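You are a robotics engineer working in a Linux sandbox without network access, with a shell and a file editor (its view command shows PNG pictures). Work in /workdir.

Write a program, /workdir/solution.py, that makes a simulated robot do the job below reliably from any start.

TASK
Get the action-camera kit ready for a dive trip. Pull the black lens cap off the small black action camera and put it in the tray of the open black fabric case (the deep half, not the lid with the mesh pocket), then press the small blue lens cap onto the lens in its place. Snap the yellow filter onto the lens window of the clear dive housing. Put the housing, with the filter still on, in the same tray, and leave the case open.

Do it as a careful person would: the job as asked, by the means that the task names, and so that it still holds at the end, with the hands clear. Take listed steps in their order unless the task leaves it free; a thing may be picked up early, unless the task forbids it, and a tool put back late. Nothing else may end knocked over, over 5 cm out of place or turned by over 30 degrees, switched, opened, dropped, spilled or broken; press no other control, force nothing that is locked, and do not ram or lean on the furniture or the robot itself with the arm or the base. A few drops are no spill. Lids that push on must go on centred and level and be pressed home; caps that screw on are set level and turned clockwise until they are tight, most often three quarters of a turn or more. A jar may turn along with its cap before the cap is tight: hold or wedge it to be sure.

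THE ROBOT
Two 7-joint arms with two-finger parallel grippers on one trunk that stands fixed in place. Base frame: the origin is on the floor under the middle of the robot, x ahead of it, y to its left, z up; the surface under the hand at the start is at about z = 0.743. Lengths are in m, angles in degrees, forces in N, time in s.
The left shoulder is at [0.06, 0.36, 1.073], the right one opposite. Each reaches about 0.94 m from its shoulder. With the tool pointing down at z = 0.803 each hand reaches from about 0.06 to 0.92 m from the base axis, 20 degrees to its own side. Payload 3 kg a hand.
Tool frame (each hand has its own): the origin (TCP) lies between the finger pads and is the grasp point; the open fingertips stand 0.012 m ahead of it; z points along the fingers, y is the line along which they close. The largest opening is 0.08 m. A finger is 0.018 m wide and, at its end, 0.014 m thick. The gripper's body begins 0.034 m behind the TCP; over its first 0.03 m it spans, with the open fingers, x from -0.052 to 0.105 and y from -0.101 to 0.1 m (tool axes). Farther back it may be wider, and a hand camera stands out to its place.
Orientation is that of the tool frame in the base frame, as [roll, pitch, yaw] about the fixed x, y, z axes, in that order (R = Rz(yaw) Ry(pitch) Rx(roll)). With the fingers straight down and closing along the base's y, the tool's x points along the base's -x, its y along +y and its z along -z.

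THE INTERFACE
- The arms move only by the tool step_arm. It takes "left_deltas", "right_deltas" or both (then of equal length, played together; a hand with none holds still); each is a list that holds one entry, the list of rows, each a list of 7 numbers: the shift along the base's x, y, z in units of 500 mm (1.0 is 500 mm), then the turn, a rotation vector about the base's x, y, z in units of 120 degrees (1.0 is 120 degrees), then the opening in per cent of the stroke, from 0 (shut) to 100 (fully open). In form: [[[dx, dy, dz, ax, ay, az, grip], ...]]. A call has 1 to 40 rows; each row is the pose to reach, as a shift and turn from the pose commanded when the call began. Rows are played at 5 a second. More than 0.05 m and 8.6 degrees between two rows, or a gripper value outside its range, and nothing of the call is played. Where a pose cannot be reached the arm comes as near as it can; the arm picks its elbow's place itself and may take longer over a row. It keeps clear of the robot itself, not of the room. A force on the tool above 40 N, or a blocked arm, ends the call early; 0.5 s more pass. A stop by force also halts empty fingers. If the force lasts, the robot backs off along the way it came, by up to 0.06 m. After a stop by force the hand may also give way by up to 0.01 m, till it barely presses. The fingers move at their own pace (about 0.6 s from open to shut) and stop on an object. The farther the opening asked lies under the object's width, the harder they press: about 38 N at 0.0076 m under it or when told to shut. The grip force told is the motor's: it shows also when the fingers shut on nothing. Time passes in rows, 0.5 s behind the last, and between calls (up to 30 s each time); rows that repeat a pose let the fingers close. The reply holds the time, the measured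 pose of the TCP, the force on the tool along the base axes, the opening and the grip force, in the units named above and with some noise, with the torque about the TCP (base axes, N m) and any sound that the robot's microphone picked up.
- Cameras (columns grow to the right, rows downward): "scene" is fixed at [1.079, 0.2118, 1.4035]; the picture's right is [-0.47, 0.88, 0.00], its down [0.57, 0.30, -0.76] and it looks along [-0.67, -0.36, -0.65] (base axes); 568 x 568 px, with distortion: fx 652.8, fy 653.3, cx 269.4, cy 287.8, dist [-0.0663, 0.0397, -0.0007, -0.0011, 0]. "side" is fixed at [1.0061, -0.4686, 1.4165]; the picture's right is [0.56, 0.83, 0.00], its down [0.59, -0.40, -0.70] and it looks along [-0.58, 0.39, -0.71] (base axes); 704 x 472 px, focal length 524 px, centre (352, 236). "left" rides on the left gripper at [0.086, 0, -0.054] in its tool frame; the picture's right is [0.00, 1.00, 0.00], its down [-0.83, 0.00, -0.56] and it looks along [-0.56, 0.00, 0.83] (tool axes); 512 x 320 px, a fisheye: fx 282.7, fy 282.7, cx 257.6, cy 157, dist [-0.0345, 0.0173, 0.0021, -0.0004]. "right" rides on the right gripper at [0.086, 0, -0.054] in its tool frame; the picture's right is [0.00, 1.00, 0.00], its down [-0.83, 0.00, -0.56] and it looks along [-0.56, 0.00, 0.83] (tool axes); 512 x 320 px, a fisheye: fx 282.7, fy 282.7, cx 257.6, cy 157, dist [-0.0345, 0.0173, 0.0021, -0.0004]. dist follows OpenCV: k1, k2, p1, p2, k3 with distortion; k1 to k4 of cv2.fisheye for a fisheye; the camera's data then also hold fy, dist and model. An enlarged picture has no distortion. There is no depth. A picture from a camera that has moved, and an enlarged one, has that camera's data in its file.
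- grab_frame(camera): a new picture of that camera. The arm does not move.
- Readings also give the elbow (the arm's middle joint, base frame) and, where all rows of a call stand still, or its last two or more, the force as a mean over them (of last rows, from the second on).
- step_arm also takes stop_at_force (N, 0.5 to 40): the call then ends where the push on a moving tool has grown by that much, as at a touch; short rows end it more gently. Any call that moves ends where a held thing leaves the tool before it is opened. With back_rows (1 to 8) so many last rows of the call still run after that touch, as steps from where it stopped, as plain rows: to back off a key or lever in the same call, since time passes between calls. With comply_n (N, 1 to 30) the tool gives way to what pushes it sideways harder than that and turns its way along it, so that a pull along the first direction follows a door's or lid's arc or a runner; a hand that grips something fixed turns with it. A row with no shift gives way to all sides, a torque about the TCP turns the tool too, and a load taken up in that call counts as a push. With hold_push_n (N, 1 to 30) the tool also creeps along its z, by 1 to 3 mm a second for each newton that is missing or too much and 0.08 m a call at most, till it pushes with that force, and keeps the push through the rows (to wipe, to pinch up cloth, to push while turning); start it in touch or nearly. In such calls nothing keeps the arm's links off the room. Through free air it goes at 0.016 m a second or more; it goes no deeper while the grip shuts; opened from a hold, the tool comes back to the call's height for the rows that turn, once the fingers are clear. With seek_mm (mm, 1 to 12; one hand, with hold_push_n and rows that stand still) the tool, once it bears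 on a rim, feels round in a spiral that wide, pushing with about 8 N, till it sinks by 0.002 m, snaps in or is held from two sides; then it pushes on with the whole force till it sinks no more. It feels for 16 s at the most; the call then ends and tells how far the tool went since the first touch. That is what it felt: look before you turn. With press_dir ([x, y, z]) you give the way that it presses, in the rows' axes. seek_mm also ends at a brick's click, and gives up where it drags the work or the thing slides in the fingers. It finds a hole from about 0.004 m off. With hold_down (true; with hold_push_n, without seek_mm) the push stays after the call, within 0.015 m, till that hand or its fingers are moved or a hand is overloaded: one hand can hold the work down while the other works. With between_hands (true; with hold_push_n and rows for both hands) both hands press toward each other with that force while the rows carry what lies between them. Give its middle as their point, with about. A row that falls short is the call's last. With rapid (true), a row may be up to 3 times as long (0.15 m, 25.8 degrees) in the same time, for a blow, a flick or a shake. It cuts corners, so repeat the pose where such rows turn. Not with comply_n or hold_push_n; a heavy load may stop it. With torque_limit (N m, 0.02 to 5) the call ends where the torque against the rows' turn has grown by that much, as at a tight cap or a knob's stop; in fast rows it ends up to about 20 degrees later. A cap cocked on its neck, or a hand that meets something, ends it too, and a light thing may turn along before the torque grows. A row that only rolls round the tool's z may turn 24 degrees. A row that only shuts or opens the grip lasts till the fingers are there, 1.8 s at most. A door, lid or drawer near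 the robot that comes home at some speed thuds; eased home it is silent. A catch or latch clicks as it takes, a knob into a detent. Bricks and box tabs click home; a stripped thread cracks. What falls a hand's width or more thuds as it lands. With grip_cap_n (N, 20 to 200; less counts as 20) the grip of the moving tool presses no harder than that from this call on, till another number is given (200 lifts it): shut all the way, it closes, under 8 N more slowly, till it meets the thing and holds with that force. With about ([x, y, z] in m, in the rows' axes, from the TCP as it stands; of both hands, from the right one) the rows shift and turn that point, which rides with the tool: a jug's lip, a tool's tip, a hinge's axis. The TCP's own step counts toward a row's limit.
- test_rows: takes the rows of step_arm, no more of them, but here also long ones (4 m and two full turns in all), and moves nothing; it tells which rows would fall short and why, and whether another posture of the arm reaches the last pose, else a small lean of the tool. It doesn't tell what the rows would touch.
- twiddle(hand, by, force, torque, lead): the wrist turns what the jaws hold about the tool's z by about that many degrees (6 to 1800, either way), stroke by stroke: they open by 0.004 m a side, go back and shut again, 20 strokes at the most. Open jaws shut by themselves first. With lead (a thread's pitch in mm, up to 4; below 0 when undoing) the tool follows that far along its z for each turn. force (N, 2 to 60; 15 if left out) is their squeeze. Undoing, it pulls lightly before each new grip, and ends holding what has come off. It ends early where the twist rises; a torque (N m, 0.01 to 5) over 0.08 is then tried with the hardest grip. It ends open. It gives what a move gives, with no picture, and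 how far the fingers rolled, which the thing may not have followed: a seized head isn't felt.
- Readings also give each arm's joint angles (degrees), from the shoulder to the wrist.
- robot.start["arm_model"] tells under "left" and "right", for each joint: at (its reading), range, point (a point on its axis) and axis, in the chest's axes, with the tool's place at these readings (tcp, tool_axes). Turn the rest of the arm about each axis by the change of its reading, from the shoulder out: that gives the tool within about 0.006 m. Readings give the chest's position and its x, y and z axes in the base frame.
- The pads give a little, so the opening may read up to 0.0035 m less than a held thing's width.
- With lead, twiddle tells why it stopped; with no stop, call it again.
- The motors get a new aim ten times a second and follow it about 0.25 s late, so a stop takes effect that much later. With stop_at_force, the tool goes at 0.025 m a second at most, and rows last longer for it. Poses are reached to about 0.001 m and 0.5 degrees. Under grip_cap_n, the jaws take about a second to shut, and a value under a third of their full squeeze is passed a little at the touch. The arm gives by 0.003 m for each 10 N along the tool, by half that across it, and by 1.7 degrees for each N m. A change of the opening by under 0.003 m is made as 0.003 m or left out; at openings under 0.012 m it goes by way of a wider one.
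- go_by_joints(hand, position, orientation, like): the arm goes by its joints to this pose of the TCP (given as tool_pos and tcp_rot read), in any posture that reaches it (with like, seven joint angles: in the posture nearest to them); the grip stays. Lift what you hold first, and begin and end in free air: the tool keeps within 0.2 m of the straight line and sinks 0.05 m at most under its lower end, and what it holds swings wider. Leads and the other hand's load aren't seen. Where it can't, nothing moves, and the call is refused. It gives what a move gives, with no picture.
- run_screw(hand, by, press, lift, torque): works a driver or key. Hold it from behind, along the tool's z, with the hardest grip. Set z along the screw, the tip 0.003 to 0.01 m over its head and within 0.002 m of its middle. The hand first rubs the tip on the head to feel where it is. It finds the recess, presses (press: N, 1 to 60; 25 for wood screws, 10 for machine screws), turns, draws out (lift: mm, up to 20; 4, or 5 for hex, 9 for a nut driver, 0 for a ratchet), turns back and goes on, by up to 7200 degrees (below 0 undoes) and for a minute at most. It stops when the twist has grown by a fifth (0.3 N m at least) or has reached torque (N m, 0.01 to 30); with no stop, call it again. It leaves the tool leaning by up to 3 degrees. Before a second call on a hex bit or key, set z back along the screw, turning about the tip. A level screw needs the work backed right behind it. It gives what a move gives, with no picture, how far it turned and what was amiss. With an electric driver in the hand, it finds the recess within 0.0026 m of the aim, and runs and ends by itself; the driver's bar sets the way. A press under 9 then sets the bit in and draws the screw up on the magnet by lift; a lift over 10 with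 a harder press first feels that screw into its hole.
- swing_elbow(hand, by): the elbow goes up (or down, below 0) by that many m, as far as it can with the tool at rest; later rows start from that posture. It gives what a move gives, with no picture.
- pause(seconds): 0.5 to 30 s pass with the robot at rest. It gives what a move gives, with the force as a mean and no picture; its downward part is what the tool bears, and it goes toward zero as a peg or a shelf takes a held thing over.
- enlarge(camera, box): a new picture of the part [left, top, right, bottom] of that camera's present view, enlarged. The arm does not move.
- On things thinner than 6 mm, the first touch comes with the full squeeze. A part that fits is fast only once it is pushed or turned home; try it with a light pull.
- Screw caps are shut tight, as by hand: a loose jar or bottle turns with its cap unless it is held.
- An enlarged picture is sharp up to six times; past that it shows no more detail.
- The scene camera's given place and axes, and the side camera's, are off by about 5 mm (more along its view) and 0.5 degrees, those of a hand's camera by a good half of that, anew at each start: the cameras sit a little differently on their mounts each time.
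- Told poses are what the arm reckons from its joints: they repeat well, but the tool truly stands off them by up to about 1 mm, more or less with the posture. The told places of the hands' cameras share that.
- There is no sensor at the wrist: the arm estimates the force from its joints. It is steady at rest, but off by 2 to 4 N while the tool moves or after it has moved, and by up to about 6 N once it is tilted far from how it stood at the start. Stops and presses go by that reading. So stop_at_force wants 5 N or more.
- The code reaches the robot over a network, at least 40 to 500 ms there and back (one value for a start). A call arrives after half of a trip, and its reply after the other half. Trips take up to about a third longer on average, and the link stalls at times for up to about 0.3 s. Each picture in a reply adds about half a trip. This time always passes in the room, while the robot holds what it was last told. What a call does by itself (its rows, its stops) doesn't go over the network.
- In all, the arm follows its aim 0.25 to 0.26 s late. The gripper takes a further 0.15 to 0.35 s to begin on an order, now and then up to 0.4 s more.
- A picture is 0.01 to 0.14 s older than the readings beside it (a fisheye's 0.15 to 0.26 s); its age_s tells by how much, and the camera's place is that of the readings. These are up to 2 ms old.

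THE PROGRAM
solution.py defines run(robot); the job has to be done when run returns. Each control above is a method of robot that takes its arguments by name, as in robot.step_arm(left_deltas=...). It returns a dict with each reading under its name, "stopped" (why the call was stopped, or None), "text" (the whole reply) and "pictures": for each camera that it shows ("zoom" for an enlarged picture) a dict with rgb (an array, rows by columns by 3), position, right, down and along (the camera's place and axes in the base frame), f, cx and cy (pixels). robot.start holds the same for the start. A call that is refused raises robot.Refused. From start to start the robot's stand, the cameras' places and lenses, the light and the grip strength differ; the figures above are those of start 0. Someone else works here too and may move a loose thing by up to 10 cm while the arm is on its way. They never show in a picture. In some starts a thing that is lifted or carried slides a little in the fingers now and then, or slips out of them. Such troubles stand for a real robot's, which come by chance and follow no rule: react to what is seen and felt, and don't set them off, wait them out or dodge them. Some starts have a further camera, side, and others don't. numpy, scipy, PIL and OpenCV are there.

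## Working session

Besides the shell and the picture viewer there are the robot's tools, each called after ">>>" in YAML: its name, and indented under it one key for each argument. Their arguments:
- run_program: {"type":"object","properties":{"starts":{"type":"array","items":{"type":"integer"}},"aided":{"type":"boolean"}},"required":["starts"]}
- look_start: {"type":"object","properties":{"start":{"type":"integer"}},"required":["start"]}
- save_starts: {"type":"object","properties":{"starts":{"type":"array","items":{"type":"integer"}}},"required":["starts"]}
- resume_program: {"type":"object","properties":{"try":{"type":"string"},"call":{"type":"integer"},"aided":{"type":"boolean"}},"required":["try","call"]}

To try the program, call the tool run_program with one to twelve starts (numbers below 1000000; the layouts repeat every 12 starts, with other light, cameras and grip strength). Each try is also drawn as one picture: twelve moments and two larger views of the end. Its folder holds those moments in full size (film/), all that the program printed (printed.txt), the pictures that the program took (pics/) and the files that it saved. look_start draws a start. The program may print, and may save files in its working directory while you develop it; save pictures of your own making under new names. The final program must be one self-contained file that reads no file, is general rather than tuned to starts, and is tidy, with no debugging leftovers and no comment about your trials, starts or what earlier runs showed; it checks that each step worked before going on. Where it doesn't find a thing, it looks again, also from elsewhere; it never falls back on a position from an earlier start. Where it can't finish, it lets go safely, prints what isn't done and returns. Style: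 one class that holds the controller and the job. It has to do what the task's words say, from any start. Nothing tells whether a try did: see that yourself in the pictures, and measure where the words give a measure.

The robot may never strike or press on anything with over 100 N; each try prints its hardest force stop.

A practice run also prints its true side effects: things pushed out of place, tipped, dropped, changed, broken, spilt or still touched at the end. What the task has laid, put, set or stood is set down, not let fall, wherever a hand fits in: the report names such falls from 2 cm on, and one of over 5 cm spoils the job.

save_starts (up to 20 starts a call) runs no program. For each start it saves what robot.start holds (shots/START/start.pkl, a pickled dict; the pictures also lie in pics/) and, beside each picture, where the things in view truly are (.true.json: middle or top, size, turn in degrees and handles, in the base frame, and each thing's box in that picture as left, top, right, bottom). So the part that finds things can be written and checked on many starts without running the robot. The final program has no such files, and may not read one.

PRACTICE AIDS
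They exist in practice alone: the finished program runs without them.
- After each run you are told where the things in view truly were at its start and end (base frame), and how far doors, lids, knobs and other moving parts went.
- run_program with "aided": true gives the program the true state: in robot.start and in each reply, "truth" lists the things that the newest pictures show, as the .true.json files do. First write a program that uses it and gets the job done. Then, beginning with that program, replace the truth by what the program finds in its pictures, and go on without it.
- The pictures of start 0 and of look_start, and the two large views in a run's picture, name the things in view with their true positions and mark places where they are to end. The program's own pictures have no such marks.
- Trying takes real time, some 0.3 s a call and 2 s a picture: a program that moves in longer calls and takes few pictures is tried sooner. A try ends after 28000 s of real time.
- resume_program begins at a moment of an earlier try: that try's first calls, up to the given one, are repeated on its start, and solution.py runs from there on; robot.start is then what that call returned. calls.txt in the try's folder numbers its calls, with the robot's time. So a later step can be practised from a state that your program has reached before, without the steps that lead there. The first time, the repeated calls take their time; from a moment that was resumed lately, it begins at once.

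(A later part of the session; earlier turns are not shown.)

```bash
cd /workdir && head -c 29000 dev/job.py
```

```text
class DiveKit:
    """The controller of the two arms, and the job."""

    def __init__(self, robot):
        self.robot = robot
        self.readings = robot.start
        self.heard = ''
        self.opening = {hand: self.width(hand) for hand in HANDS}
        self.told_mount = {hand: inverse(self.tool(hand)) @ camera_pose(robot.start['pictures'][hand])
                           for hand in HANDS}
        self.mount = dict(self.told_mount)
        self.table = 743.0
        self.at = {}
        self.held = None
        self.snapped = set()
        self.swings = [0, 100, -50]

    # ------------------------------------------------------------ moving

    def tool(self, hand):
        pose = shift(*np.asarray(self.readings[f'{hand}_tool_pos']) / MM)
        pose[:3, :3] = Rotation.from_euler('xyz', self.readings[f'{hand}_tcp_rot'], degrees=True).as_matrix()
        return pose

    def width(self, hand):
        return self.readings[f'{hand}_grip_width'] / MM

    def force(self, hand):
        return np.asarray(self.readings[f'{hand}_force'], float)

    def listen(self, reply):
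        """Note the sounds that a reply tells of."""
        self.heard += ' '.join(line for line in reply['text'].splitlines() if 'heard' in line)
        return reply

    def read(self, reply):
        """Take the readings after a move and check that what was held still is; tell whether it was stopped."""
        self.readings = self.listen(reply)
        stopped, held = reply['stopped'] or '', self.held
        if held and ('left the tool' in stopped or self.width(held.hand) < held.width - 20
                     or reply[f'{held.hand}_finger_force'] < 0.4):
            self.at[held.name], self.held = self.carried(), None
            self.at[held.name][2, 3] = self.table + held.hang
            raise RuntimeError(f'the {held.name} slipped out of the fingers')
        return bool(stopped)

    def play(self, hand, steps, **options):
        """Play shifts and turns (mm, degrees) from the present aim; tell whether they were stopped."""
        grip = float(np.clip(self.opening[hand] / 0.8, 0, 100))
        rows = [(np.asarray(step) / [500, 500, 500, 120, 120, 120]).tolist() + [grip] for step in steps]
        return self.read(self.robot.step_arm(**{f'{hand}_deltas': [rows]}, **options))

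    def jaws(self, hand, opening):
        self.opening[hand] = opening
        self.play(hand, np.zeros((3, 6)))

    def nudge(self, hand, offset, pace=10.0, **options):
        """Shift a hand by so many mm, at pace mm a row; tell whether it was stopped."""
        count = int(np.clip(np.ceil(np.linalg.norm(offset) / pace), 1, 38))
        shares = np.minimum(np.arange(1, count + 3) / count, 1)
        return self.play(hand, shares[:, None] * np.r_[offset, 0, 0, 0], **options)

    def follow(self, hand, path, **options):
        """Move a hand through some poses, a row to each; tell whether it was stopped."""
        start = self.tool(hand)
        steps = [np.r_[(pose - start)[:3, 3], untwist(pose @ inverse(start))[3:]] for pose in path + path[-1:]]
        return self.play(hand, steps, **options)

    def glide(self, hand, goal, pace=None, **options):
        """Move a hand straight to a pose, its heading never passing 180 degrees; tell whether it was stopped."""
        start = self.tool(hand)
        offset, spin = (goal - start)[:3, 3], heading(goal) - heading(start)
        rest = untwist(inverse(turn('z', spin) @ start) @ goal) * [0, 0, 0, 1, 1, 1]
        rows = max(np.linalg.norm(offset) / (pace or (25 if self.held else 45)), (abs(spin) + np.linalg.norm(rest)) / 7.5)
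        path = []
        for share in np.linspace(0, 1, int(rows) + 2)[1:40]:
            path.append(turn('z', share * spin) @ start @ twist(share * rest))
            path[-1][:3, 3] = start[:3, 3] + share * offset
        return self.follow(hand, path, **options)

    def move(self, hand, goal, pace=None):
        """Move a hand through free air to a pose."""
        for _ in range(5):
            if np.abs(untwist(inverse(goal) @ self.tool(hand))).max() < 2.5:
                return
            if self.glide(hand, goal, pace):
                raise RuntimeError(f'the {hand} hand was stopped on its way')
        raise RuntimeError(f'the {hand} hand does not get to where it is needed')

    def settle(self, hand, goal):
        """Move a hand gently to a pose, and correct it till it is there to half a mm or as near as it gets."""
        idle = self.force(hand)
        stopped = self.glide(hand, goal, 5, stop_at_force=10)
        for attempt in range(8):
            if stopped or np.linalg.norm(self.force(hand) - idle) > 10:
                raise RuntimeError(f"something is in the {hand} hand's way")
            tool = self.tool(hand)
            offset, turned = (goal - tool)[:3, 3], untwist(goal @ inverse(tool))[3:]
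            turned *= np.abs(turned) > 0.45
            if np.linalg.norm(offset * [1, 1, 0.5]) < 0.5 + attempt / 20 and not turned.any():
                return
            stopped = self.play(hand, [np.clip(np.r_[0.8 * offset, turned], -3, 3)] * 2)
        if np.linalg.norm((goal - self.tool(hand))[:3, 3]) > 2:
            raise RuntimeError(f'the {hand} hand does not get to where it is needed')

    def travel(self, hand, goal):
        """Go to a pose by a way that keeps the fingers and what they hold above the things."""
        floor = self.table + (CARRY_HEIGHT + self.held.hang + self.held.pose[2, 3] if self.held else FREE_HEIGHT)
        if gap(self.tool(hand), goal) > 5 or abs(heading(self.tool(hand)) - heading(goal)) > 5:
            for pose in (self.tool(hand), goal):
                self.move(hand, shift(z=max(floor - pose[2, 3], 0)) @ pose)
        self.move(hand, goal)

    def splay(self, hand):
        """How far the upper arm is twisted from the posture with the elbow on top."""
        return abs(self.readings[f'{hand}_joint angles'][2])

    def park(self, hand):
        """Take a hand out of the way, and straighten its arm there if it can be done."""
        self.travel(hand, shift(540, 500 * SIDE[hand], self.table + 230) @ DOWN)
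        if self.splay(hand) > 25:
            with suppress(self.robot.Refused):
                self.read(self.robot.go_by_joints(hand=hand, position=self.readings[f'{hand}_tool_pos'],
                                                  orientation=self.readings[f'{hand}_tcp_rot'], like=PARK_JOINTS))

    def make_way(self, hand):
        """Park the other hand, and this one too if its arm needs straightening."""
        self.park(OTHER[hand])
        if self.splay(hand) > 70:
            self.park(hand)

    # ------------------------------------------------------------ seeing

    def enlarge(self, hand, box):
        return self.listen(self.robot.enlarge(camera=hand, box=[int(edge) for edge in box]))['pictures']['zoom']

    def calibrate(self, hand):
        """Find how a hand's camera sits on its mount from the look of the fingers, shut and open."""
        self.jaws(hand, 0)
        pictures = [self.enlarge(hand, (166, 200, 346, 320))]
        self.jaws(hand, 80)
        pictures += [self.enlarge(hand, (45, 205, 165, 320)), self.enlarge(hand, (347, 205, 467, 320))]
        told = self.told_mount[hand]
        views = [make_view(picture, told) for picture in pictures]
        fingers = model(finger_edges(79.9).parts + finger_edges(-2.06).parts)
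        tries = [fit(fingers, views, shift(*told[:3, :3] @ offset), (9, 9, 9, 0.01, 0.01, 0.01), (6, 4, 3, 2, 1))
                 for offset in np.vstack([np.zeros(3), np.diag([4, 4, 9]), -np.diag([4, 4, 9])])]
        pose = max(tries, key=lambda pose: agreement(fingers, views, pose))
        pose = fit(fingers, views, pose, (3, 3, 3, 1, 1, 1), (1, 0.5, 0.3, 0.3))
        if agreement(fingers, views, pose) < 0.6:
            return False
        self.mount[hand] = inverse(pose) @ told
        return True

    def photograph(self, hand, point, radius):
        """A view from a hand's camera of what lies within radius mm of a point, less the fingers."""
        lens = self.robot.start['pictures'][hand]
        size = np.array(lens['rgb'].shape[1::-1])
        ray = apply(inverse(self.tool(hand) @ self.mount[hand]), point)
        aside = np.hypot(*ray[:2]) + 1e-9
        half = np.clip(lens['f'] * np.arctan(radius / np.linalg.norm(ray)), 45, size.min() / 2)
        middle = np.array([lens['cx'], lens['cy']]) + lens['f'] * np.arctan2(aside, ray[2]) * ray[:2] / aside
        middle = np.clip(middle, half, size - half)
        picture = self.enlarge(hand, np.r_[middle - half, middle + half])
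        tool = camera_pose(picture) @ inverse(self.told_mount[hand])
        view = make_view(picture, tool @ self.mount[hand])
        view.tool = tool
        for piece in finger_bodies(self.width(hand)):
            blot(view.clear, view, apply(tool, piece))
        return view

    def look(self, hand, point, radius, distance, swing=0.0):
        """Photograph a point from about that distance, the camera swung round it toward the hand's own side."""
        distance = max(distance, (self.table + FREE_HEIGHT + 55 - point[2]) / 0.87)
        goal = shift(*point) @ turn('z', -swing * SIDE[hand]) @ shift(85 - 0.5 * distance, 0, 0.87 * distance - 55) @ DOWN
        inward = np.array([60, 360 * SIDE[hand], goal[2, 3]]) - goal[:3, 3]
        while overreach(hand, goal) > 0:
            goal = shift(*inward / 200) @ goal
        self.make_way(hand)
        self.travel(hand, goal)
        return self.photograph(hand, point, radius)

    def overview(self, spot, swing=0.0):
        """A wide view of the table round a spot."""
        return self.look(nearer_hand(spot), (*spot, self.table), 150, 310, swing)

    def survey(self):
        """Calibrate the hands' cameras, look over the table and note where everything is."""
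        for hand in HANDS:
            for x, y in ((560, 300), (620, 220), (520, 380)):
                self.travel(hand, shift(x, y * SIDE[hand], self.table + 200) @ DOWN)
                if self.calibrate(hand):
                    break
        views = [self.overview(spot) for spot in SURVEY_SPOTS]
        heights = []
        for name in ('filter', 'housing', 'camera', 'case', 'blue cap'):
            pose = detect(THINGS[name], views, self.table, 9 if heights else 28)
            if pose is not None:
                self.at[name] = pose
                heights.append(pose[2, 3] - THINGS[name].rest[2, 3])
                self.table = float(np.median(heights))
        return bool(heights)

    def spot(self, name, view, surface):
        """A thing's rough pose in a view: on a surface at that height, or else wherever it may have fallen."""
        thing = THINGS[name]
        pose = detect(thing, [view], surface, 9)
        if pose is None and thing.hue:
            return best_pose(thing, [view], blob_poses(thing, view, self.table), thing.sure)
        if pose is None and name == 'black cap':
            return detect(thing, [view], self.table + 30, 12)
        return pose

    def measure(self, name, guess, swing):
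        """Measure a thing's pose near a guess from two sides; give the two views, or None if they don't show it."""
        thing, hand = THINGS[name], nearer_hand(guess[:, 3])
        wide = self.look(hand, guess[:3, 3], thing.radius + 32, 140 + thing.radius, swing + 40)
        rough = self.spot(name, wide, guess[2, 3] - thing.rest[2, 3])
        if rough is None:
            return None
        views = [wide, self.look(hand, rough[:3, 3], max(thing.radius + 8, 45), 110 + thing.radius, swing)]
        pose = fit(thing, views, rough, (3, 3, 3, 1, 1, 3), (3, 2.5, 2, 2))
        if thing.hue:
            pose = best_pose(thing, views, [pose, pose @ flip(name)], 0.9)
            if pose is None:
                pose = best_pose(thing, views, [rough, *blob_poses(thing, views[1], self.table)], thing.sure)
        if pose is None or support(thing, views, pose) < thing.sure:
            return None
        self.at[name] = pose
        return views

    def sightings(self, name):
        """Rough poses of a thing: where it was last known, then whatever a search of the table turns up."""
        last = np.mean(SURVEY_SPOTS, axis=0)
        if name in self.at:
            last = self.at[name][:2, 3]
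            yield self.at[name]
        spots = sorted([last, *SEARCH_SPOTS], key=lambda spot: np.linalg.norm(spot - last))
        for spot, swing in product(spots, (0, 70)):
            pose = self.spot(name, self.overview(spot, swing), self.table)
            if pose is not None:
                yield pose

    def locate(self, name):
        """Find a thing and measure its pose; give the two views that show it."""
        for guess in self.sightings(name):
            for swing in self.swings:
                views = self.measure(name, guess, swing)
                if views:
                    return views
        raise LookupError(f'the {name} is not to be seen')

    def confirm(self, name, view):
        """Correct a thing's pose from a view in which it may be half hidden; tell whether it is still there."""
        thing = THINGS[name]
        poses = [fit(thing, [view], self.at[name] @ shift(x, y), (3, 3, 0.7, 0.2, 0.2, 3))
                 for x, y in ((0, 0), (4, 4), (-4, 4), (-4, -4), (4, -4))]
        shares = [agreement(thing, [view], pose) - 0.02 * gap(pose, self.at[name]) for pose in poses]
        if max(shares) < 0.7 * thing.sure:
            return False
        self.at[name] = poses[int(np.argmax(shares))]
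        return True

    def confirm_held(self, view):
        """Correct the held thing's pose in the hand from a view, and mask it there; tell whether it was seen."""
        held, thing = self.held, THINGS[self.held.name]
        if held.name == 'blue cap':
            across = np.abs(held.pose[1, :2]) > 0.7
            thing = blue_cap(np.where(across, self.width(held.hand) / 2 + 0.4, thing.box[1, :2]))
        pose = fit(thing, [view], view.tool @ held.pose, (3, 3, 3, 4, 4, 2), (5, 4, 3, 2, 1.2, 0.7, 0.5))
        seen = agreement(thing, [view], pose) > thing.sure
        if seen:
            held.pose = inverse(view.tool) @ pose
        blot(view.clear, view, apply(view.tool @ held.pose, hull(held.name)), 4)
        return seen

    def seating(self, name, views):
        """A part's shift and turn from its seat, or None if these views of it don't show its base under it."""
        base, seat, part, fast = FITS[name].base, FITS[name].seat, self.at[name], name in self.snapped
        if part[2, 3] < self.table + 15:
            return None
        for view in views:
            blot(view.clear, view, apply(part, hull(name)), 4)
        options = []
        for turned in (part, part @ turn('z', 180)):
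            level = turn('z', heading(turned)) @ THINGS[base].rest
            level[:3, 3] = part[:3, 3]
            pose = fit(THINGS[base], views, (turned if fast else level) @ inverse(seat), (3, 3, 3, 1, 1, 3))
            options.append((max(agreement(THINGS[base], [view], pose, 0.6) for view in views), pose, turned))
        share, pose, turned = max(options, key=lambda option: option[0])
        if share > (0.3 if fast else 0.5):
            self.at[base] = pose
            return untwist(inverse(pose @ seat) @ turned)
        if fast:
            raise RuntimeError(f'the {base} is not to be seen under the {name}')
        return None

    def is_in_tray(self, name):
        """Tell whether a thing, as last seen, lies down in the tray."""
        points = np.vstack([corners(box) for box in THINGS[name].solids])
        local = apply(inverse(self.at['case']) @ self.at[name], points)
        return bool(((local > TRAY[0]) & (local < TRAY[1])).all())

    # ------------------------------------------------------------ handling

    def carried(self):
        return self.tool(self.held.hand) @ self.held.pose

    def tightness(self, tool, opening, name):
        """By how many mm a hand at that pose comes too near to the table and to all things but the one named."""
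        points = apply(shift(z=3) @ tool, hand_points(opening))
        rooms = [room(points, pose, THINGS[other].solids) for other, pose in self.at.items() if other != name]
        return sum(max(4 - space, 0) for space in rooms + [points[:, 2].min() + 3 - self.table])

    def plan(self, name, goals=None, tilts=range(0, 25, 4)):
        """Choose the hand, the grasp and the one of the goals that are best for carrying a thing."""
        start, size = self.at[name], THINGS[name].box[1]
        top = np.eye(4) if lean(start) < 90 else flip(name)
        options = []
        for hand, goal, spin, tilt, height in product(HANDS, goals or [start], (0, 90, 180, 270), tilts, (1.0, 3.5)):
            grasp, width = top @ pinch(spin, tilt, height), 2 * size[0 if spin % 180 else 1]
            ends = [start @ grasp, goal @ grasp]
            if all(reaches(hand, end) for end in ends):
                tight = self.tightness(ends[0], width + 10, name) + self.tightness(ends[1], width + 4, name)
                cost = (abs(tilt) + 10 * tight + 8 * height + 0.1 * sum(abs(heading(end)) for end in ends)
                        + 0.1 * (spin % 180) + 0.02 * max(overreach(hand, end) for end in ends))
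                options.append(SimpleNamespace(name=name, hand=hand, grasp=grasp, pose=inverse(grasp), width=width,
                                               origin=start, goal=goal, hang=0.0, cost=cost))
        if not options:
            raise RuntimeError(f'no arm reaches far enough to carry the {name}')
        return min(options, key=lambda option: option.cost)

    def take(self, plan):
        """Grip a thing as planned, after a last look at it."""
        name, hand = plan.name, plan.hand
        self.make_way(hand)
        self.opening[hand] = plan.width + 10
        self.travel(hand, shift(z=45) @ self.at[name] @ plan.grasp)
        seen = self.confirm(name, self.photograph(hand, self.at[name][:3, 3], 40))
        self.settle(hand, self.at[name] @ plan.grasp)
        if not (self.confirm(name, self.photograph(hand, self.at[name][:3, 3], 40)) or seen):
            raise RuntimeError(f'the {name} is no longer where it was')
        plan.pose = inverse(self.tool(hand)) @ self.at[name]
        plan.pose[1, 3] = 0
        self.jaws(hand, squeeze(name, plan.width))
        if self.width(hand) < plan.width - 12:
            raise RuntimeError(f'the fingers missed the {name}')
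        self.held = plan

    def release(self):
        """Open the hand just enough to free what it holds, and draw it back."""
        self.at[self.held.name] = self.carried()
        held, self.held = self.held, None
        self.jaws(held.hand, held.width + 4)
        self.nudge(held.hand, (0, 0, 30))

    def set_down(self, goal):
        """Carry the held thing to a pose, lower it till it rests, and let go."""
        held, hand = self.held, self.held.hand
        above = shift(z=max(self.table + CARRY_HEIGHT + held.hang - goal[2, 3], 10)) @ goal
        self.travel(hand, above @ inverse(held.pose))
        if held.name in FITS:
            self.confirm_held(self.photograph(hand, self.carried()[:3, 3], 40))
        self.settle(hand, above @ inverse(held.pose))
        if not self.glide(hand, shift(z=3) @ goal @ inverse(held.pose), 4, stop_at_force=7):
            self.nudge(hand, (0, 0, -14), 1, stop_at_force=5)
        if self.carried()[2, 3] > goal[2, 3] + 9:
            raise RuntimeError(f'something lies where the {held.name} is to go')
        self.nudge(hand, (0, 0, 1))
        self.release()

    def free_spot(self):
        """A pose on the bare table, among the things and in reach of both arms, for the held thing."""
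        held, here = self.held, self.carried()
        others = {name: pose for name, pose in self.at.items() if name != held.name}
        known = cv2.convexHull(np.float32([pose[:2, 3] for pose in self.at.values()]))
        places = []
        for x, y in product(range(-200, 201, 10), range(-300, 301, 10)):
            place = shift(here[0, 3] + x, here[1, 3] + y, self.table)
            outside = max(-cv2.pointPolygonTest(known, place[:2, 3].tolist(), True), 0)
            crowded = max(50 - min(room([place[:3, 3]], pose, [THINGS[name].box]) for name, pose in others.items()), 0)
            far = max(0, *(overreach(hand, place @ DOWN) for hand in HANDS))
            places.append((outside + 2 * crowded + far + 0.1 * np.hypot(x, y), place))
        options = []
        for (cost, place), spin in product(sorted(places, key=lambda item: item[0])[:80], range(-120, 121, 30)):
            spot = place @ turn('z', heading(here) + spin)
            tool = spot @ inverse(held.pose)
            tight = self.tightness(tool, held.width + 10, held.name)
            options.append((cost + 10 * tight + 0.02 * abs(spin) + 1000 * (not reaches(held.hand, tool)), spot))
        return min(options, key=lambda option: option[0])[1]

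    def turn_over(self):
        """Pass the held part, which is upside down, to the other hand, which takes it from its top."""
        held, giver, taker = self.held, self.held.hand, OTHER[self.held.hand]
        inward = np.array([0, SIDE[giver], 0])
        facing = {hand: turn('x', -90 * SIDE[hand]) @ turn('z', -45 * SIDE[hand] * way) @ DOWN
                  for hand, way in ((giver, 1), (taker, -1))}
        rest = {hand: shift(480, 300 * SIDE[hand], self.table + 220) @ DOWN for hand in HANDS}
        meeting = shift(480, 0, self.table + 220)
        self.opening[taker] = 80
        try:
            for hand in (taker, giver):
                self.travel(hand, rest[hand])
                self.move(hand, meeting @ shift(y=150 * SIDE[hand]) @ facing[hand])
            self.move(giver, meeting @ facing[giver])
            self.confirm_held(self.photograph(giver, self.carried()[:3, 3], 40))
            grasp = max((pinch(spin, 0, 0) for spin in (0, 90, 180, 270)),
                        key=lambda grasp: (self.carried() @ grasp)[:3, 0] @ facing[taker][:3, 0])
            width = 2 * THINGS[held.name].box[1] @ np.abs(grasp[:3, 1])
            self.move(taker, shift(*-30 * inward) @ self.carried() @ grasp)
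            self.settle(taker, self.carried() @ grasp)
            self.held = None
            self.jaws(taker, squeeze(held.name, width))
            self.jaws(giver, 80)
            self.held = SimpleNamespace(name=held.name, hand=taker, pose=inverse(grasp), width=width, origin=None, hang=0.0)
        finally:
            for hand in (giver, taker):
                self.nudge(hand, (0, 150 * SIDE[hand], 0), 25)
            for hand in (giver, taker):
                self.move(hand, rest[hand])
        self.park(giver)

    def lay_flat(self, name):
        """Take a part however it lies, and lay it on the bare table with its top up."""
        self.take(self.plan(name, tilts=range(-16, 49, 8)))
        if lean(self.at[name]) > 90:
            self.turn_over()
        self.set_down(self.free_spot())

    def hook_on(self, seat):
        """Hook a corner of the held part over its seat, draw it snug and roll it level; tell whether it sank on."""
        held, joint = self.held, FITS[self.held.name]
        outward = np.sign(joint.corner) / np.sqrt(2)

        def tool(out, height, tilt):
            rolled = twist(np.r_[joint.corner + out * outward + (0, 0, height), tilt * np.cross((0, 0, 1), outward)])
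            return seat @ rolled @ shift(*-joint.corner) @ inverse(held.pose)

        depth = joint.rim - 1.7
        self.glide(held.hand, tool(2.4, depth + 8, 9), 5, stop_at_force=10)
        self.confirm_held(self.photograph(held.hand, self.carried()[:3, 3], 40))
        self.settle(held.hand, tool(2.4, depth + 4, 9))
        idle = self.force(held.hand)
        self.glide(held.hand, tool(2.4, depth, 9), 1.5)
        if (self.force(held.hand) - idle)[2] > 6:
            return False
        path = [tool(out, depth, 9) for out in (1.4, 0.4, -0.6)]
        path += [tool(-0.6 - 3 * share, depth - share, 9 - 9 * share) for share in np.linspace(0, 1, 9)[1:]]
        self.follow(held.hand, path + [tool(-3.6, 1, 0)])
        self.at[joint.base] = shift(*(self.carried() - seat)[:2, 3]) @ self.at[joint.base]
        return (inverse(seat) @ self.carried())[2, 3] < joint.rim - 1.4

    def put_on(self, name):
        """Carry a part to its base, line the two up by eye and leave the part lying in its seat."""
        base, seat = FITS[name].base, FITS[name].seat
        plan = self.plan(name, [self.at[base] @ seat @ turn('z', spin) for spin in (0, 180)])
        self.take(plan)
        plan.pose = plan.pose @ inverse(plan.goal) @ self.at[base] @ seat
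        for ahead, rise, tilt in ((14, 32, 0), (25, 26, 8), (10, 36, -8)):
            tool = self.at[base] @ seat @ shift(z=rise) @ inverse(plan.pose)
            self.travel(plan.hand, tool @ shift(x=-ahead) @ turn('y', tilt))
            view = self.photograph(plan.hand, apply(self.at[base] @ seat, (0, 0, 12)), 52)
            if self.confirm_held(view) and self.confirm(base, view):
                if self.hook_on(self.at[base] @ seat):
                    return self.release()
                self.nudge(plan.hand, (0, 0, 16), 3)
        raise RuntimeError(f'the {name} does not go onto the {base}')

    def press(self, name):
        """Press a part with the fingertips, ever harder, till it snaps home; tell whether it did."""
        plan = self.plan(name)
        hand, height = plan.hand, THINGS[name].box[1, 2]
        self.make_way(hand)
        self.opening[hand] = plan.width - 22
        self.travel(hand, self.at[name] @ shift(z=height + 30) @ plan.grasp)
        if not self.confirm(name, self.photograph(hand, self.at[name][:3, 3], 40)):
            raise RuntimeError(f'the {name} is no longer where it was')
        self.settle(hand, self.at[name] @ shift(z=height + 1) @ plan.grasp)
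        self.heard, idle, up = '', self.force(hand), self.at[name][:3, 2]
        for _ in range(14):
            stopped = self.nudge(hand, -2 * up, 1)
            if stopped or 'snap' in self.heard or (self.force(hand) - idle) @ up > 30:
                break
        self.nudge(hand, 45 * up)
        return 'snap' in self.heard

    def pull_cap(self):
        """Pull the black cap off with the left hand while a finger of the right holds the camera down."""
        lens = FITS['blue cap'].seat
        hold = lens @ shift(-2, -31) @ turn('z', 90) @ turn('y', -38) @ DOWN @ shift(-7, 47, -11)
        grasp = shift(y=2) @ pinch(-90, 18, 0)
        axes = self.at['camera'][:3, :3]
        self.make_way('right')
        self.opening = {'left': 45, 'right': 80}
        self.travel('right', self.at['camera'] @ shift(z=25) @ hold)
        try:
            self.settle('right', self.at['camera'] @ shift(z=4) @ hold)
            self.travel('left', self.at['camera'] @ lens @ shift(0, 60, 50) @ grasp)
            self.move('left', self.at['camera'] @ lens @ shift(0, 8, 20) @ grasp)
            before = self.at['camera']
            if not self.confirm('camera', self.photograph('left', before[:3, 3], 45)) or gap(before, self.at['camera']) > 4:
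                raise RuntimeError('the camera is no longer where it was')
            cap = self.at['camera'] @ lens
            self.settle('left', cap @ shift(z=3) @ grasp)
            self.nudge('left', axes @ (0, 0, -6), 2)
            self.jaws('left', 0)
            self.nudge('right', (0, 0, -15), 4)
            self.heard, idle = '', self.force('left')
            for step in (5, 3, 3, 3, 3, 3):
                self.nudge('left', axes @ (0, 0, step), 2)
                risen = (inverse(cap) @ self.tool('left') @ inverse(grasp))[2, 3]
                free = risen > 6 and (idle - self.force('left'))[2] < 9 and self.force('right')[2] > 12
                if 'pop' in self.heard or free:
                    if self.width('left') > 14:
                        self.held = SimpleNamespace(name='black cap', hand='left', pose=inverse(grasp), width=32.6,
                                                    origin=None, hang=0.0)
                    break
            if not self.held:
                raise RuntimeError('the black cap does not come off')
        finally:
            if not self.held:
                self.jaws('left', 45)
            self.nudge('right', (0, 0, 15), 15)
            self.nudge('right', axes @ (0, -40, 30), 15)
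            self.nudge('left', axes @ (0, 0, 8))
            self.nudge('left', axes @ (0, 25, 8))
        self.park('right')

    def let_go(self):
        """Put back whatever is held, or failing that lower it till it rests, and open the hand."""
        try:
            if self.held:
                self.set_down(self.free_spot() if self.held.origin is None else self.held.origin)
        except RuntimeError:
            if self.held:
                self.nudge(self.held.hand, (0, 0, -100), 3, stop_at_force=7)
                self.release()

    # ------------------------------------------------------------ the job

 
```

```bash
cd /workdir && tail -c +28990 dev/job.py; echo ------; cat dev/debug.py; echo ------; cat dev/drop.py; echo -----; cat dev/ed.py dev/sm.py dev/lg.sh dev/vw.py dev/mk.py; echo ----; ls; ls dev
```

```text
 the job

    # Each step looks first. It tells whether it found its work done; if not, it does the next piece of it.

    def uncap(self):
        if 'black cap' not in self.at:
            self.locate('camera')
            self.pull_cap()
            self.set_down(self.free_spot())
        return True

    def stow_cap(self):
        self.locate('case')
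        self.locate('black cap')
        cap = apply(self.at['black cap'], hull('black cap'))
        if self.is_in_tray('black cap') and room(cap, self.at['case'] @ HOUSING_IN_TRAY, THINGS['housing'].solids) > -2:
            return True
        plan = self.plan('black cap', [self.at['case'] @ CAP_IN_TRAY @ turn('z', spin) for spin in (0, 90, 180, 270)])
        self.take(plan)
        self.set_down(plan.goal)
        return False

    def mate(self, name):
        offset = self.seating(name, self.locate(name))
        misfit = np.inf if offset is None else np.abs(offset / IN_SEAT).max()
        if name in self.snapped and misfit < 2:
            return True
        self.snapped.discard(name)
        if misfit < 1 and (self.press(name) or offset[2] < 1.5):
            self.snapped.add(name)
        elif misfit < 3:
            self.put_on(name)
        elif lean(self.at[name]) > 6 or self.at[name][2, 3] > self.table + 9:
            self.lay_flat(name)
        else:
            self.locate(FITS[name].base)
            self.put_on(name)
        return False

    def stow_housing(self):
        self.locate('case')
        if not self.mate('filter'):
            return False
        if self.is_in_tray('housing'):
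            return True
        plan = self.plan('filter', [self.at['case'] @ HOUSING_IN_TRAY @ inverse(self.at['housing']) @ self.at['filter']])
        plan.hang = (THINGS['housing'].rest @ FITS['filter'].seat)[2, 3] + lean(self.at['housing'])
        self.take(plan)
        self.set_down(plan.goal)
        return False

    def complete(self, step):
        """Repeat a step till it finds its work done; give None, or what kept it from that."""
        trouble = 'it does not stay as it is put'
        for _ in range(ATTEMPTS):
            try:
                try:
                    if step():
                        return None
                finally:
                    self.let_go()
            except (RuntimeError, self.robot.Refused) as error:
                trouble = str(error)
                self.swings.append(self.swings.pop(0))
            except LookupError as error:
                return str(error)
        return trouble

    def run(self):
        steps = {'find the kit': self.survey,
                 'pull the black cap off the camera': self.uncap,
                 'put the black cap in the tray': self.stow_cap,
                 'press the blue cap onto the lens': lambda: self.mate('blue cap'),
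                 'snap the filter onto the housing': lambda: self.mate('filter'),
                 'put the housing in the tray': self.stow_housing}
        for index, step in enumerate(steps.values()):
            trouble = self.complete(step)
            if trouble:
                print(f'Not done: {"; ".join(list(steps)[index:])} ({trouble}).')
                break
        for hand in HANDS:
            try:
                self.park(hand)
            except (RuntimeError, self.robot.Refused) as error:
                print(f'Not done: draw the {hand} hand clear ({error}).')


def run(robot):
    DiveKit(robot).run()
------


# ---- debug wrapper
import pickle, traceback, time
np.set_printoptions(suppress=True, precision=2, linewidth=200)
_depth = [0]; _n = [0]; _calls = [0]; _quiet = [0]
def log(*a):
    with open('log.txt', 'a') as f: print('  ' * _depth[0] + ' '.join(str(x) for x in a), file=f)
def _p(T):
    if T is None: return 'None'
    return '(%.2f %.2f %.2f | h%.2f t%.2f,%.2f)' % (*T[:3, 3], heading(T), *np.degrees(np.arcsin(T[2, :2].clip(-1, 1))))
def _s(x):
    if isinstance(x, np.ndarray) and x.shape == (4, 4): return _p(x)
    if isinstance(x, SimpleNamespace): return 'ns(' + ','.join(f'{k}={_s(v)}' for k, v in vars(x).items() if k in ('name', 'hand', 'grasp', 'goal', 'cost', 'id')) + ')'
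    if isinstance(x, (list, tuple)): return '[' + ','.join(_s(v) for v in x[:6]) + ']'
    if callable(x): return getattr(x, '__name__', 'fn')
    return str(x)[:70]
def _name(m):
    return next((k for k, v in list(THINGS.items()) + list(globals().items()) if v is m), 'model')
def _wrap(name):
    fn = getattr(DiveKit, name)
    def w(self, *a, **k):
        log('>', name, *[_s(x) for x in a]); _depth[0] += 1
        try: r = fn(self, *a, **k)
        except Exception as e:
            log('!!', type(e).__name__, e); raise
        finally: _depth[0] -= 1
        if r is not None: log('<', name, _s(r))
        if name == 'survey': log('table', self.table, {k: _p(v) for k, v in self.at.items()})
        if name == 'calibrate': log('mount', untwist(inverse(CAMERA_MOUNT) @ self.mount[a[0]]))
        return r
    w.__name__ = name
    setattr(DiveKit, name, w)
for _k, _v in list(vars(DiveKit).items()):
    if callable(_v) and _k not in ('__init__', 'tool', 'width', 'force', 'play', 'jaws', 'nudge', 'glide', 'move', 'travel', 'park', 'make_way', 'enlarge', 'photograph', 'look', 'overview', 'tightness', 'spot', 'splay', 'read', 'swing_to', 'run', 'listen', 'follow', 'carried', 'sightings', 'complete', 'let_go', 'confirm', 'confirm_held'): _wrap(_k)
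_play = DiveKit.play
def play(self, hand, steps, **o):
    _calls[0] += 1; r = _play(self, hand, steps, **o); R = self.readings
    extra = [l for l in R['text'].split('\n') if l.strip() and not l.startswith(('t:', 'left_', 'right_', 'chest', 'left joints', 'right joints'))]
    log(f'#{_calls[0]} t{R["t"]:.0f}', hand[0], np.asarray(steps[-1]).round(1), *(o.keys()), '->', _p(self.tool(hand)), 'F', R[hand + '_force'], 'w%.1f/%.0f' % (self.width(hand), self.opening[hand]), 'g', R[hand + '_finger_force'], R['stopped'] or '', *[e[:160] for e in extra if 'mean' not in e and 'so far' not in e and 'stopped in' not in e])
    with open('joints.txt', 'a') as f: print(_calls[0], hand[0], *self.tool(hand)[:3, 3].round().astype(int), round(heading(self.tool(hand))), *np.round(R[hand + '_joint angles']).astype(int), file=f)
    return r
DiveKit.play = play
class _R:
    def __init__(s, r, k): s.r = r; s.k = k
    def __getattr__(s, n): return getattr(s.r, n)
    def go_by_joints(s, hand, **o):
        _calls[0] += 1; j = s.k.readings[hand + '_joint angles']
        try: R = s.r.go_by_joints(hand=hand, **o)
        except Exception as e:
            log('NOTE refused', np.round(j).astype(int)); raise
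        log(f'#{_calls[0]} t{R["t"]:.0f} swing', hand[0], np.round(j).astype(int), np.round(R[hand + '_joint angles']).astype(int), 'F', R[hand + '_force'], R['stopped'] or '')
        return R
_init = DiveKit.__init__
def init(self, robot): _init(self, _R(robot, self))
DiveKit.__init__ = init
_enl = DiveKit.enlarge
def enl(self, *a):
    _calls[0] += 1; return _enl(self, *a)
DiveKit.enlarge = enl
_photo = DiveKit.photograph
def photo(self, hand, *a, **k):
    v = _photo(self, hand, *a, **k); v.id = _n[0]; _n[0] += 1
    pickle.dump(dict(png=cv2.imencode('.png', _raw[0]['rgb'])[1], f=v.f, cx=v.centre[0], cy=v.centre[1], pose=v.pose, tool=v.tool, width=self.width(hand), at=dict(self.at), table=self.table, hand=hand, held=self.held), open(f'v{v.id:03d}.pkl', 'wb'))
    log(f'#{_calls[0]} view', v.id, hand)
    return v
DiveKit.photograph = photo
_raw = [None]; _mv = make_view
def make_view(picture, pose):
    _raw[0] = picture; return _mv(picture, pose)
_fit, _detect = fit, detect
def fit(m, views, guess, *a, **k):
    p = _fit(m, views, guess, *a, **k)
    if not _quiet[0] and hasattr(views[0], 'id'): log('fit', _name(m), [v.id for v in views], _p(p), 'd', untwist(inverse(guess) @ p), 'agree', [round(agreement(m, [v], p), 2) for v in views])
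    return p
def detect(m, views, *a, **k):
    _quiet[0] += 1; t = time.process_time(); p = _detect(m, views, *a, **k); _quiet[0] -= 1
    log('detect', _name(m), [v.id for v in views], _p(p), '' if p is None else [round(agreement(m, [v], p), 2) for v in views], '%.1fs' % (time.process_time() - t))
    return p
_best, _support = best_pose, support
def best_pose(m, views, *a):
    _quiet[0] += 1; p = _best(m, views, *a); log('best', _name(m), [v.id for v in views], _p(p), '' if p is None else 'lean %.0f sup %.2f' % (lean(p), _support(m, views, p))); _quiet[0] -= 1
    return p
def support(m, views, p):
    _quiet[0] += 1; r = _support(m, views, p); _quiet[0] -= 1
    if not _quiet[0]: log('support %.2f' % r)
    return r
_conf = DiveKit.confirm
def conf(self, name, view):
    _quiet[0] += 1; b = self.at[name]; r = _conf(self, name, view); _quiet[0] -= 1
    log('confirm', name, view.id, r, _p(self.at[name]), 'd', untwist(inverse(b) @ self.at[name]).round(1), 'agree %.2f' % agreement(THINGS[name], [view], self.at[name]))
    return r
DiveKit.confirm = conf
_agreement = agreement
def agreement(m, *a, **k):
    r = _agreement(m, *a, **k)
    return r
def run(robot):
    try: DiveKit(robot).run()
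    except Exception:
        log(traceback.format_exc()); print(traceback.format_exc()[-400:])
------
# dev only: lets go of things at random moments of a carry, to exercise the recovery
_rng = [None]; _dropped = {}
def _step(s, **o):
    k = s.k; h = k.held
    if _rng[0] is None: _rng[0] = np.random.default_rng(int(abs(s.r.start['left_tool_pos'][0]) * 1e4) + SEED)
    key = h and h.name + ('+' if h.hang else '')
    if h and h.hand + '_deltas' in o and _dropped.get(key, 0) < DROPS.get(key, 0) and lean(k.tool(h.hand)) > 140 and k.tool(h.hand)[2, 3] < k.table + 110:
        rows = o[h.hand + '_deltas'][0]; last = np.zeros(3)
        for i, row in enumerate(rows):
            d = np.array(row[:3]) * 500 - last; last = np.array(row[:3]) * 500
            if last[2] < 60 and _rng[0].random() < np.linalg.norm(d * [1, 1, .4]) / 130 + .004:
                for r in rows[i:]: r[6] = (h.width + 4) / .8
                if len(rows) < 38: rows += [rows[-1]] * 2
                k.opening[h.hand] = h.width + 4; _dropped[key] = _dropped.get(key, 0) + 1; log('NOTE drop', key); break
    return s.r.step_arm(**o)
_R.step_arm = _step
SEED = 0; DROPS = {'black cap': 1, 'blue cap': 2, 'filter': 2, 'filter+': 1}
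-----
class Ed:
    def __init__(s,f): s.f='/workdir/dev/'+f; s.s=open(s.f).read()
    def rep(s,a,b,n=1):
        assert s.s.count(a)>=1 and (n==0 or s.s.count(a)==n),(s.s.count(a),a); s.s=s.s.replace(a,b); return s
    def cut(s,a,b,new):
        i=s.s.index(a); j=s.s.index(b,i+1); s.s=s.s[:i]+new+s.s[j:]; return s
    def save(s): open(s.f,'w').write(s.s)
# one line of key events for each start of a run
import sys,glob,re
for d in sorted(glob.glob(f'/workdir/runs/{sys.argv[1]}*'),key=lambda d:(d.split('/')[-1][:3],int(d.split('start')[-1]))):
    ev=[];t=''
    for l in open(d+'/log.txt'):
        s=l.strip(); e=None
        m=re.match(r'#(\d+) t(\d+)',s)
        if m: t=m.group(0)
        if 'heard' in s:
            f=re.search(r'F \[.*?, .*?, (.*?)\]',s); e=s.split('heard:')[1].strip()[:30]+(f'@{float(f.group(1)):.0f}N' if f else '')
        elif s.startswith('!!'): e='!'+t.split()[0]+re.sub('.*slipped.*','slip',s[15:90]).replace(' the ',' ')
        elif s.startswith('< seating'): v=[float(x) for x in s[9:].strip(' []').split()]; e='s%.1f/%.1f/%.0f'%(max(map(abs,v[:2])),v[2],max(map(abs,v[3:])))
        elif s.startswith('detect') and 'None' in s: e='no-'+s[7:].split(' [')[0].replace(' ','')
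        elif re.match(r'> (put_on|stow_housing|turn_over|lay_flat|stow_cap|pull_cap|fetch|level|upright|poke)',s): e=s[2:].replace(' cap','')[:16]
        elif s.startswith('< hook_on False'): e='nohook'
        elif s.startswith('< calibrate False'): e='nocal'
        elif s.startswith(('Traceback','NOTE')): e=s[:60].replace('NOTE ','')
        elif 'passed its' in s or 'blocked' in s: e='FORCE'+t.split()[0]
        if e:
            if ev and ev[-1][0]==e: ev[-1][1]+=1
            else: ev.append([e,1])
    print(d.split('/')[-1][4:],t,';'.join(e+(f'*{n}' if n>1 and e[0]!='!' else '') for e,n in ev)[:int(sys.argv[2]) if len(sys.argv)>2 else 700])
# usage: lg.sh run_dir_prefix from_pattern [lines]
sed -n "/$2/,\$p" /workdir/runs/$1*/log.txt | head -${3:-400} | sed -E 's/^ +//; s/ +/ /g; s/-?0\. /0 /g; s/-?0\.\]/0]/g; s/([0-9]\.[0-9])0/\1/g; s/stopped in row ([0-9]+) \([a-z ]*\): the force on the tool changed.*/STOP\1/; s/stop_at_force/G/; s/, / /g' | cut -c1-${4:-170}
import sys,pickle,glob; sys.path.insert(0,'/workdir/dev')
from lib import *
from mont import mont
np.set_printoptions(suppress=True,precision=2,linewidth=170)
def load(run,i):
    d=pickle.load(open(glob.glob(f'/workdir/runs/{run}/v{int(i):03d}.pkl')[0],'rb'))
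    d['rgb']=cv2.imdecode(d['png'],1); v=make_view(d,d['pose']); v.tool=d['tool']; v.d=d; v.id=int(i)
    for piece in finger_bodies(d['width']): blot(v.clear,v,apply(v.tool,piece))
    return v
def pic(v,gamma=.6): return (255*(v.d['rgb'][...,::-1]/255.)**gamma).astype(np.uint8).copy()
def draw(v,m,pose,im=None,reach=.6):
    im=pic(v) if im is None else im
    for e in all_edges(m,[v],pose,reach):
        for u,f in zip(project(v,apply(pose,e.points)),e.found): cv2.circle(im,tuple((u*8).round().astype(int)),7,(0,255,0) if f else (0,0,255),-1,cv2.LINE_AA,3)
    return im
if __name__=='__main__':
    # vw.py cols size run id id ... [run id ...]
    ims=[]
    for a in sys.argv[3:]:
        if '_' in a: run=a; continue
        im=pic(load(run,a)); cv2.putText(im,run+' '+a,(5,20),0,.6,(0,255,255),2); ims.append(im)
    mont(ims,int(sys.argv[1]),'/workdir/dev/out/a.png',1,int(sys.argv[2]))
# mk.py run view body.py : builds solution.py with a resume() that restores the state at that view
import sys,re,pickle,glob,os,numpy as np
sys.path.insert(0,'/workdir/dev')
from types import SimpleNamespace
run,view,body=sys.argv[1:4]
d=pickle.load(open(f'/workdir/runs/{run}/v{int(view):03d}.pkl','rb'))
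m=[[float(x) for x in l.split('[')[1].split(']')[0].split()] for l in open(f'/workdir/runs/{run}/log.txt') if l.strip().startswith('mount')]
A=lambda T:f'np.array({np.round(T,6).tolist()})'
held='None' if d['held'] is None else 'SimpleNamespace('+','.join(f'{k}={A(v) if isinstance(v,np.ndarray) else repr(v)}' for k,v in vars(d['held']).items())+')'
open('/workdir/dev/out/x.py','w').write(f'''
def resume(robot):
    robot.start["pictures"]={{h:robot.grab_frame(camera=h)["pictures"][h] for h in HANDS}}
    s=DiveKit(robot)
    s.mount={{'left':CAMERA_MOUNT@twist({m[0]}),'right':CAMERA_MOUNT@twist({m[-1]})}}
    s.at={{{','.join(f'{k!r}:{A(v)}' for k,v in d['at'].items())}}}
    s.table={d['table']}; s.held={held}
    return s
'''+open(body).read())
os.system('sh /workdir/dev/build.sh dev/out/x.py')
----
dev
pics
runs
shots
solution.py
start0
ba.py
base.py
build.sh
debug.py
drop.py
e1.py
e2.py
e3.py
e4.py
e5.py
ed.py
fing.pkl
fing.py
h.py
job.py
lg.sh
lib.py
lst.py
lst2.py
mk.py
models.py
mont.py
ortho.py
out
pk.py
sm.py
sm.sh
t1.py
t10.py
t11.py
t12.py
t13.py
t14.py
t15.py
t2.py
t3.py
t4.py
t5.py
t6.py
t7.py
t8.py
t9.py
tri.py
vis_core.py
vis_more.py
vw.py
x1.py
x2.py
x3.py
x4.py
```

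```bash
cd /workdir && cp dev/lib.py dev/out/lib_v3.py && cp dev/job.py dev/out/job_v3.py; ls runs | tail -14; grep -h "left the tool" runs/02[3-6]*/log.txt | sed -E 's/^ +//; s/ +/ /g' | cut -c1-260 | tail -32
```

```text
020_start6
020_start7
021_start7
021_start8
022_start8
023_start8
024_start8
025_start10
025_start11
025_start9
026_start12
026_start13
026_start14
026_start15
#26 t120 l [0. 0. 0. 0. 0. 0.] -> (480.00 -0.10 967.80 | h-89.86 t-45.00,-45.00) F [1.1, 2.1, 1.8] w74.0/80 g 1.0 stopped in row 1 (right hand): the held thing left the tool; the commanded pose is now the measured one stopped in row 1 (right hand): the held th
#176 t306 r [ 0. -150. 0. 0. 0. 0.] -> (479.40 -37.90 969.60 | h89.78 t-45.00,45.00) F [0.0, 0.5, 1.7] w29.0/30 g 3.0 stopped in row 2 (left hand): the held thing left the tool; the commanded pose is now the measured one stopped in row 2 (left hand): the held 
#191 t351 r [0. 0. 0. 0. 0. 0.] -> (480.50 0.00 968.00 | h90.18 t-45.20,44.80) F [-0.5, 0.7, -2.0] w79.8/80 g 0.0 stopped in row 1 (left hand): the held thing left the tool; the commanded pose is now the measured one stops so far: 1, the hardest at 40 N stoppe
#140 t277 l [0. 0. 0. 0. 0. 0.] -> (479.00 17.30 962.50 | h89.86 t45.60,-44.40) F [1.5, -0.6, -0.2] w23.7/27 g 18.0 stopped in row 3 (left hand): the held thing left the tool; the commanded pose is now the measured one stopped in row 3 (left hand): the held th
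#75 t141 r [ 0. 0. 40.6 -0. 0. 0. ] -> (648.00 -39.70 838.10 | h-27.90 t0.20,0.00) F [1.7, -0.9, 0.3] w27.2/27 g 2.3 stopped in row 1 (right hand): the held thing left the tool; the commanded pose is now the measured one stopped in row 1 (right hand): the held
```

```bash
cd /workdir && python3 dev/sm.py 026 900
```

```text
start12 #430 t792 pull_cap;pop@-2N;drop black cap;!#50slip;stow_cap*3;FORCE#112;!#112 something is in right hand's way;stow_cap;put_on blue;drop blue cap;!#135slip;put_on blue;drop blue cap;!#155slip;no-bluecap*3;lay_flat blue;turn_over;put_on blue;s0.4/2.1/1;snap stops so far: 1, the hard@10N;s0.5/1.0/0;put_on filter;drop filter;!#272slip;no-filter*3;put_on filter;drop filter;!#301slip;no-filter*5;lay_flat filter;put_on filter;!#347 something is in right hand's way;put_on filter;s0.8/1.5/1;snap stops so far: 1, the hard@18N;s0.1/0.5/0;stow_housing;s0.2/0.5/0;stow_housing;s0.2/0.2/1
start13 #253 t496 pull_cap;pop@-4N;drop black cap;!#50slip;stow_cap*2;put_on blue;drop blue cap;!#108slip;no-bluecap*4;thud@1N;no-bluecap*2;lay_flat blue;turn_over;!#144slip;no-bluecap*41;!#251the blue cap is not to be seen
start14 #221 t392 pull_cap;pop@-2N;stow_cap;!#73slip;stow_cap;!#75 right hand was stopped on its way;stow_cap;no-blackcap*31;!#152 no arm reaches far enough to carry black cap;stow_cap;no-blackcap*2;!#162 no arm reaches far enough to carry black cap;stow_cap;!#170 no arm reaches far enough to carry black cap;stow_cap;no-blackcap*4;!#182 no arm reaches far enough to carry black cap;stow_cap;no-blackcap*2;!#192 no arm reaches far enough to carry black cap;stow_cap;no-blackcap*10;!#218 no arm reaches far enough to carry black cap
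start15 #332 t686 pull_cap;pop@-1N;drop black cap;!#49slip;stow_cap;no-blackcap*6;stow_cap*2;!#122 something is in right hand's way;stow_cap;no-blackcap;put_on blue;s0.4/2.6/2;snap@21N;s1.1/1.5/0;put_on filter;drop filter;!#207slip;no-filter*2;lay_flat filter;drop filter;!#229slip;put_on filter;s0.2/1.6/0;snap@23N;s0.2/0.2/0;stow_housing;s0.2/0.5/0;drop filter+;!#294slip;stow_housing;s0.2/0.5/1;stow_housing;s0.1/0.5/0
```

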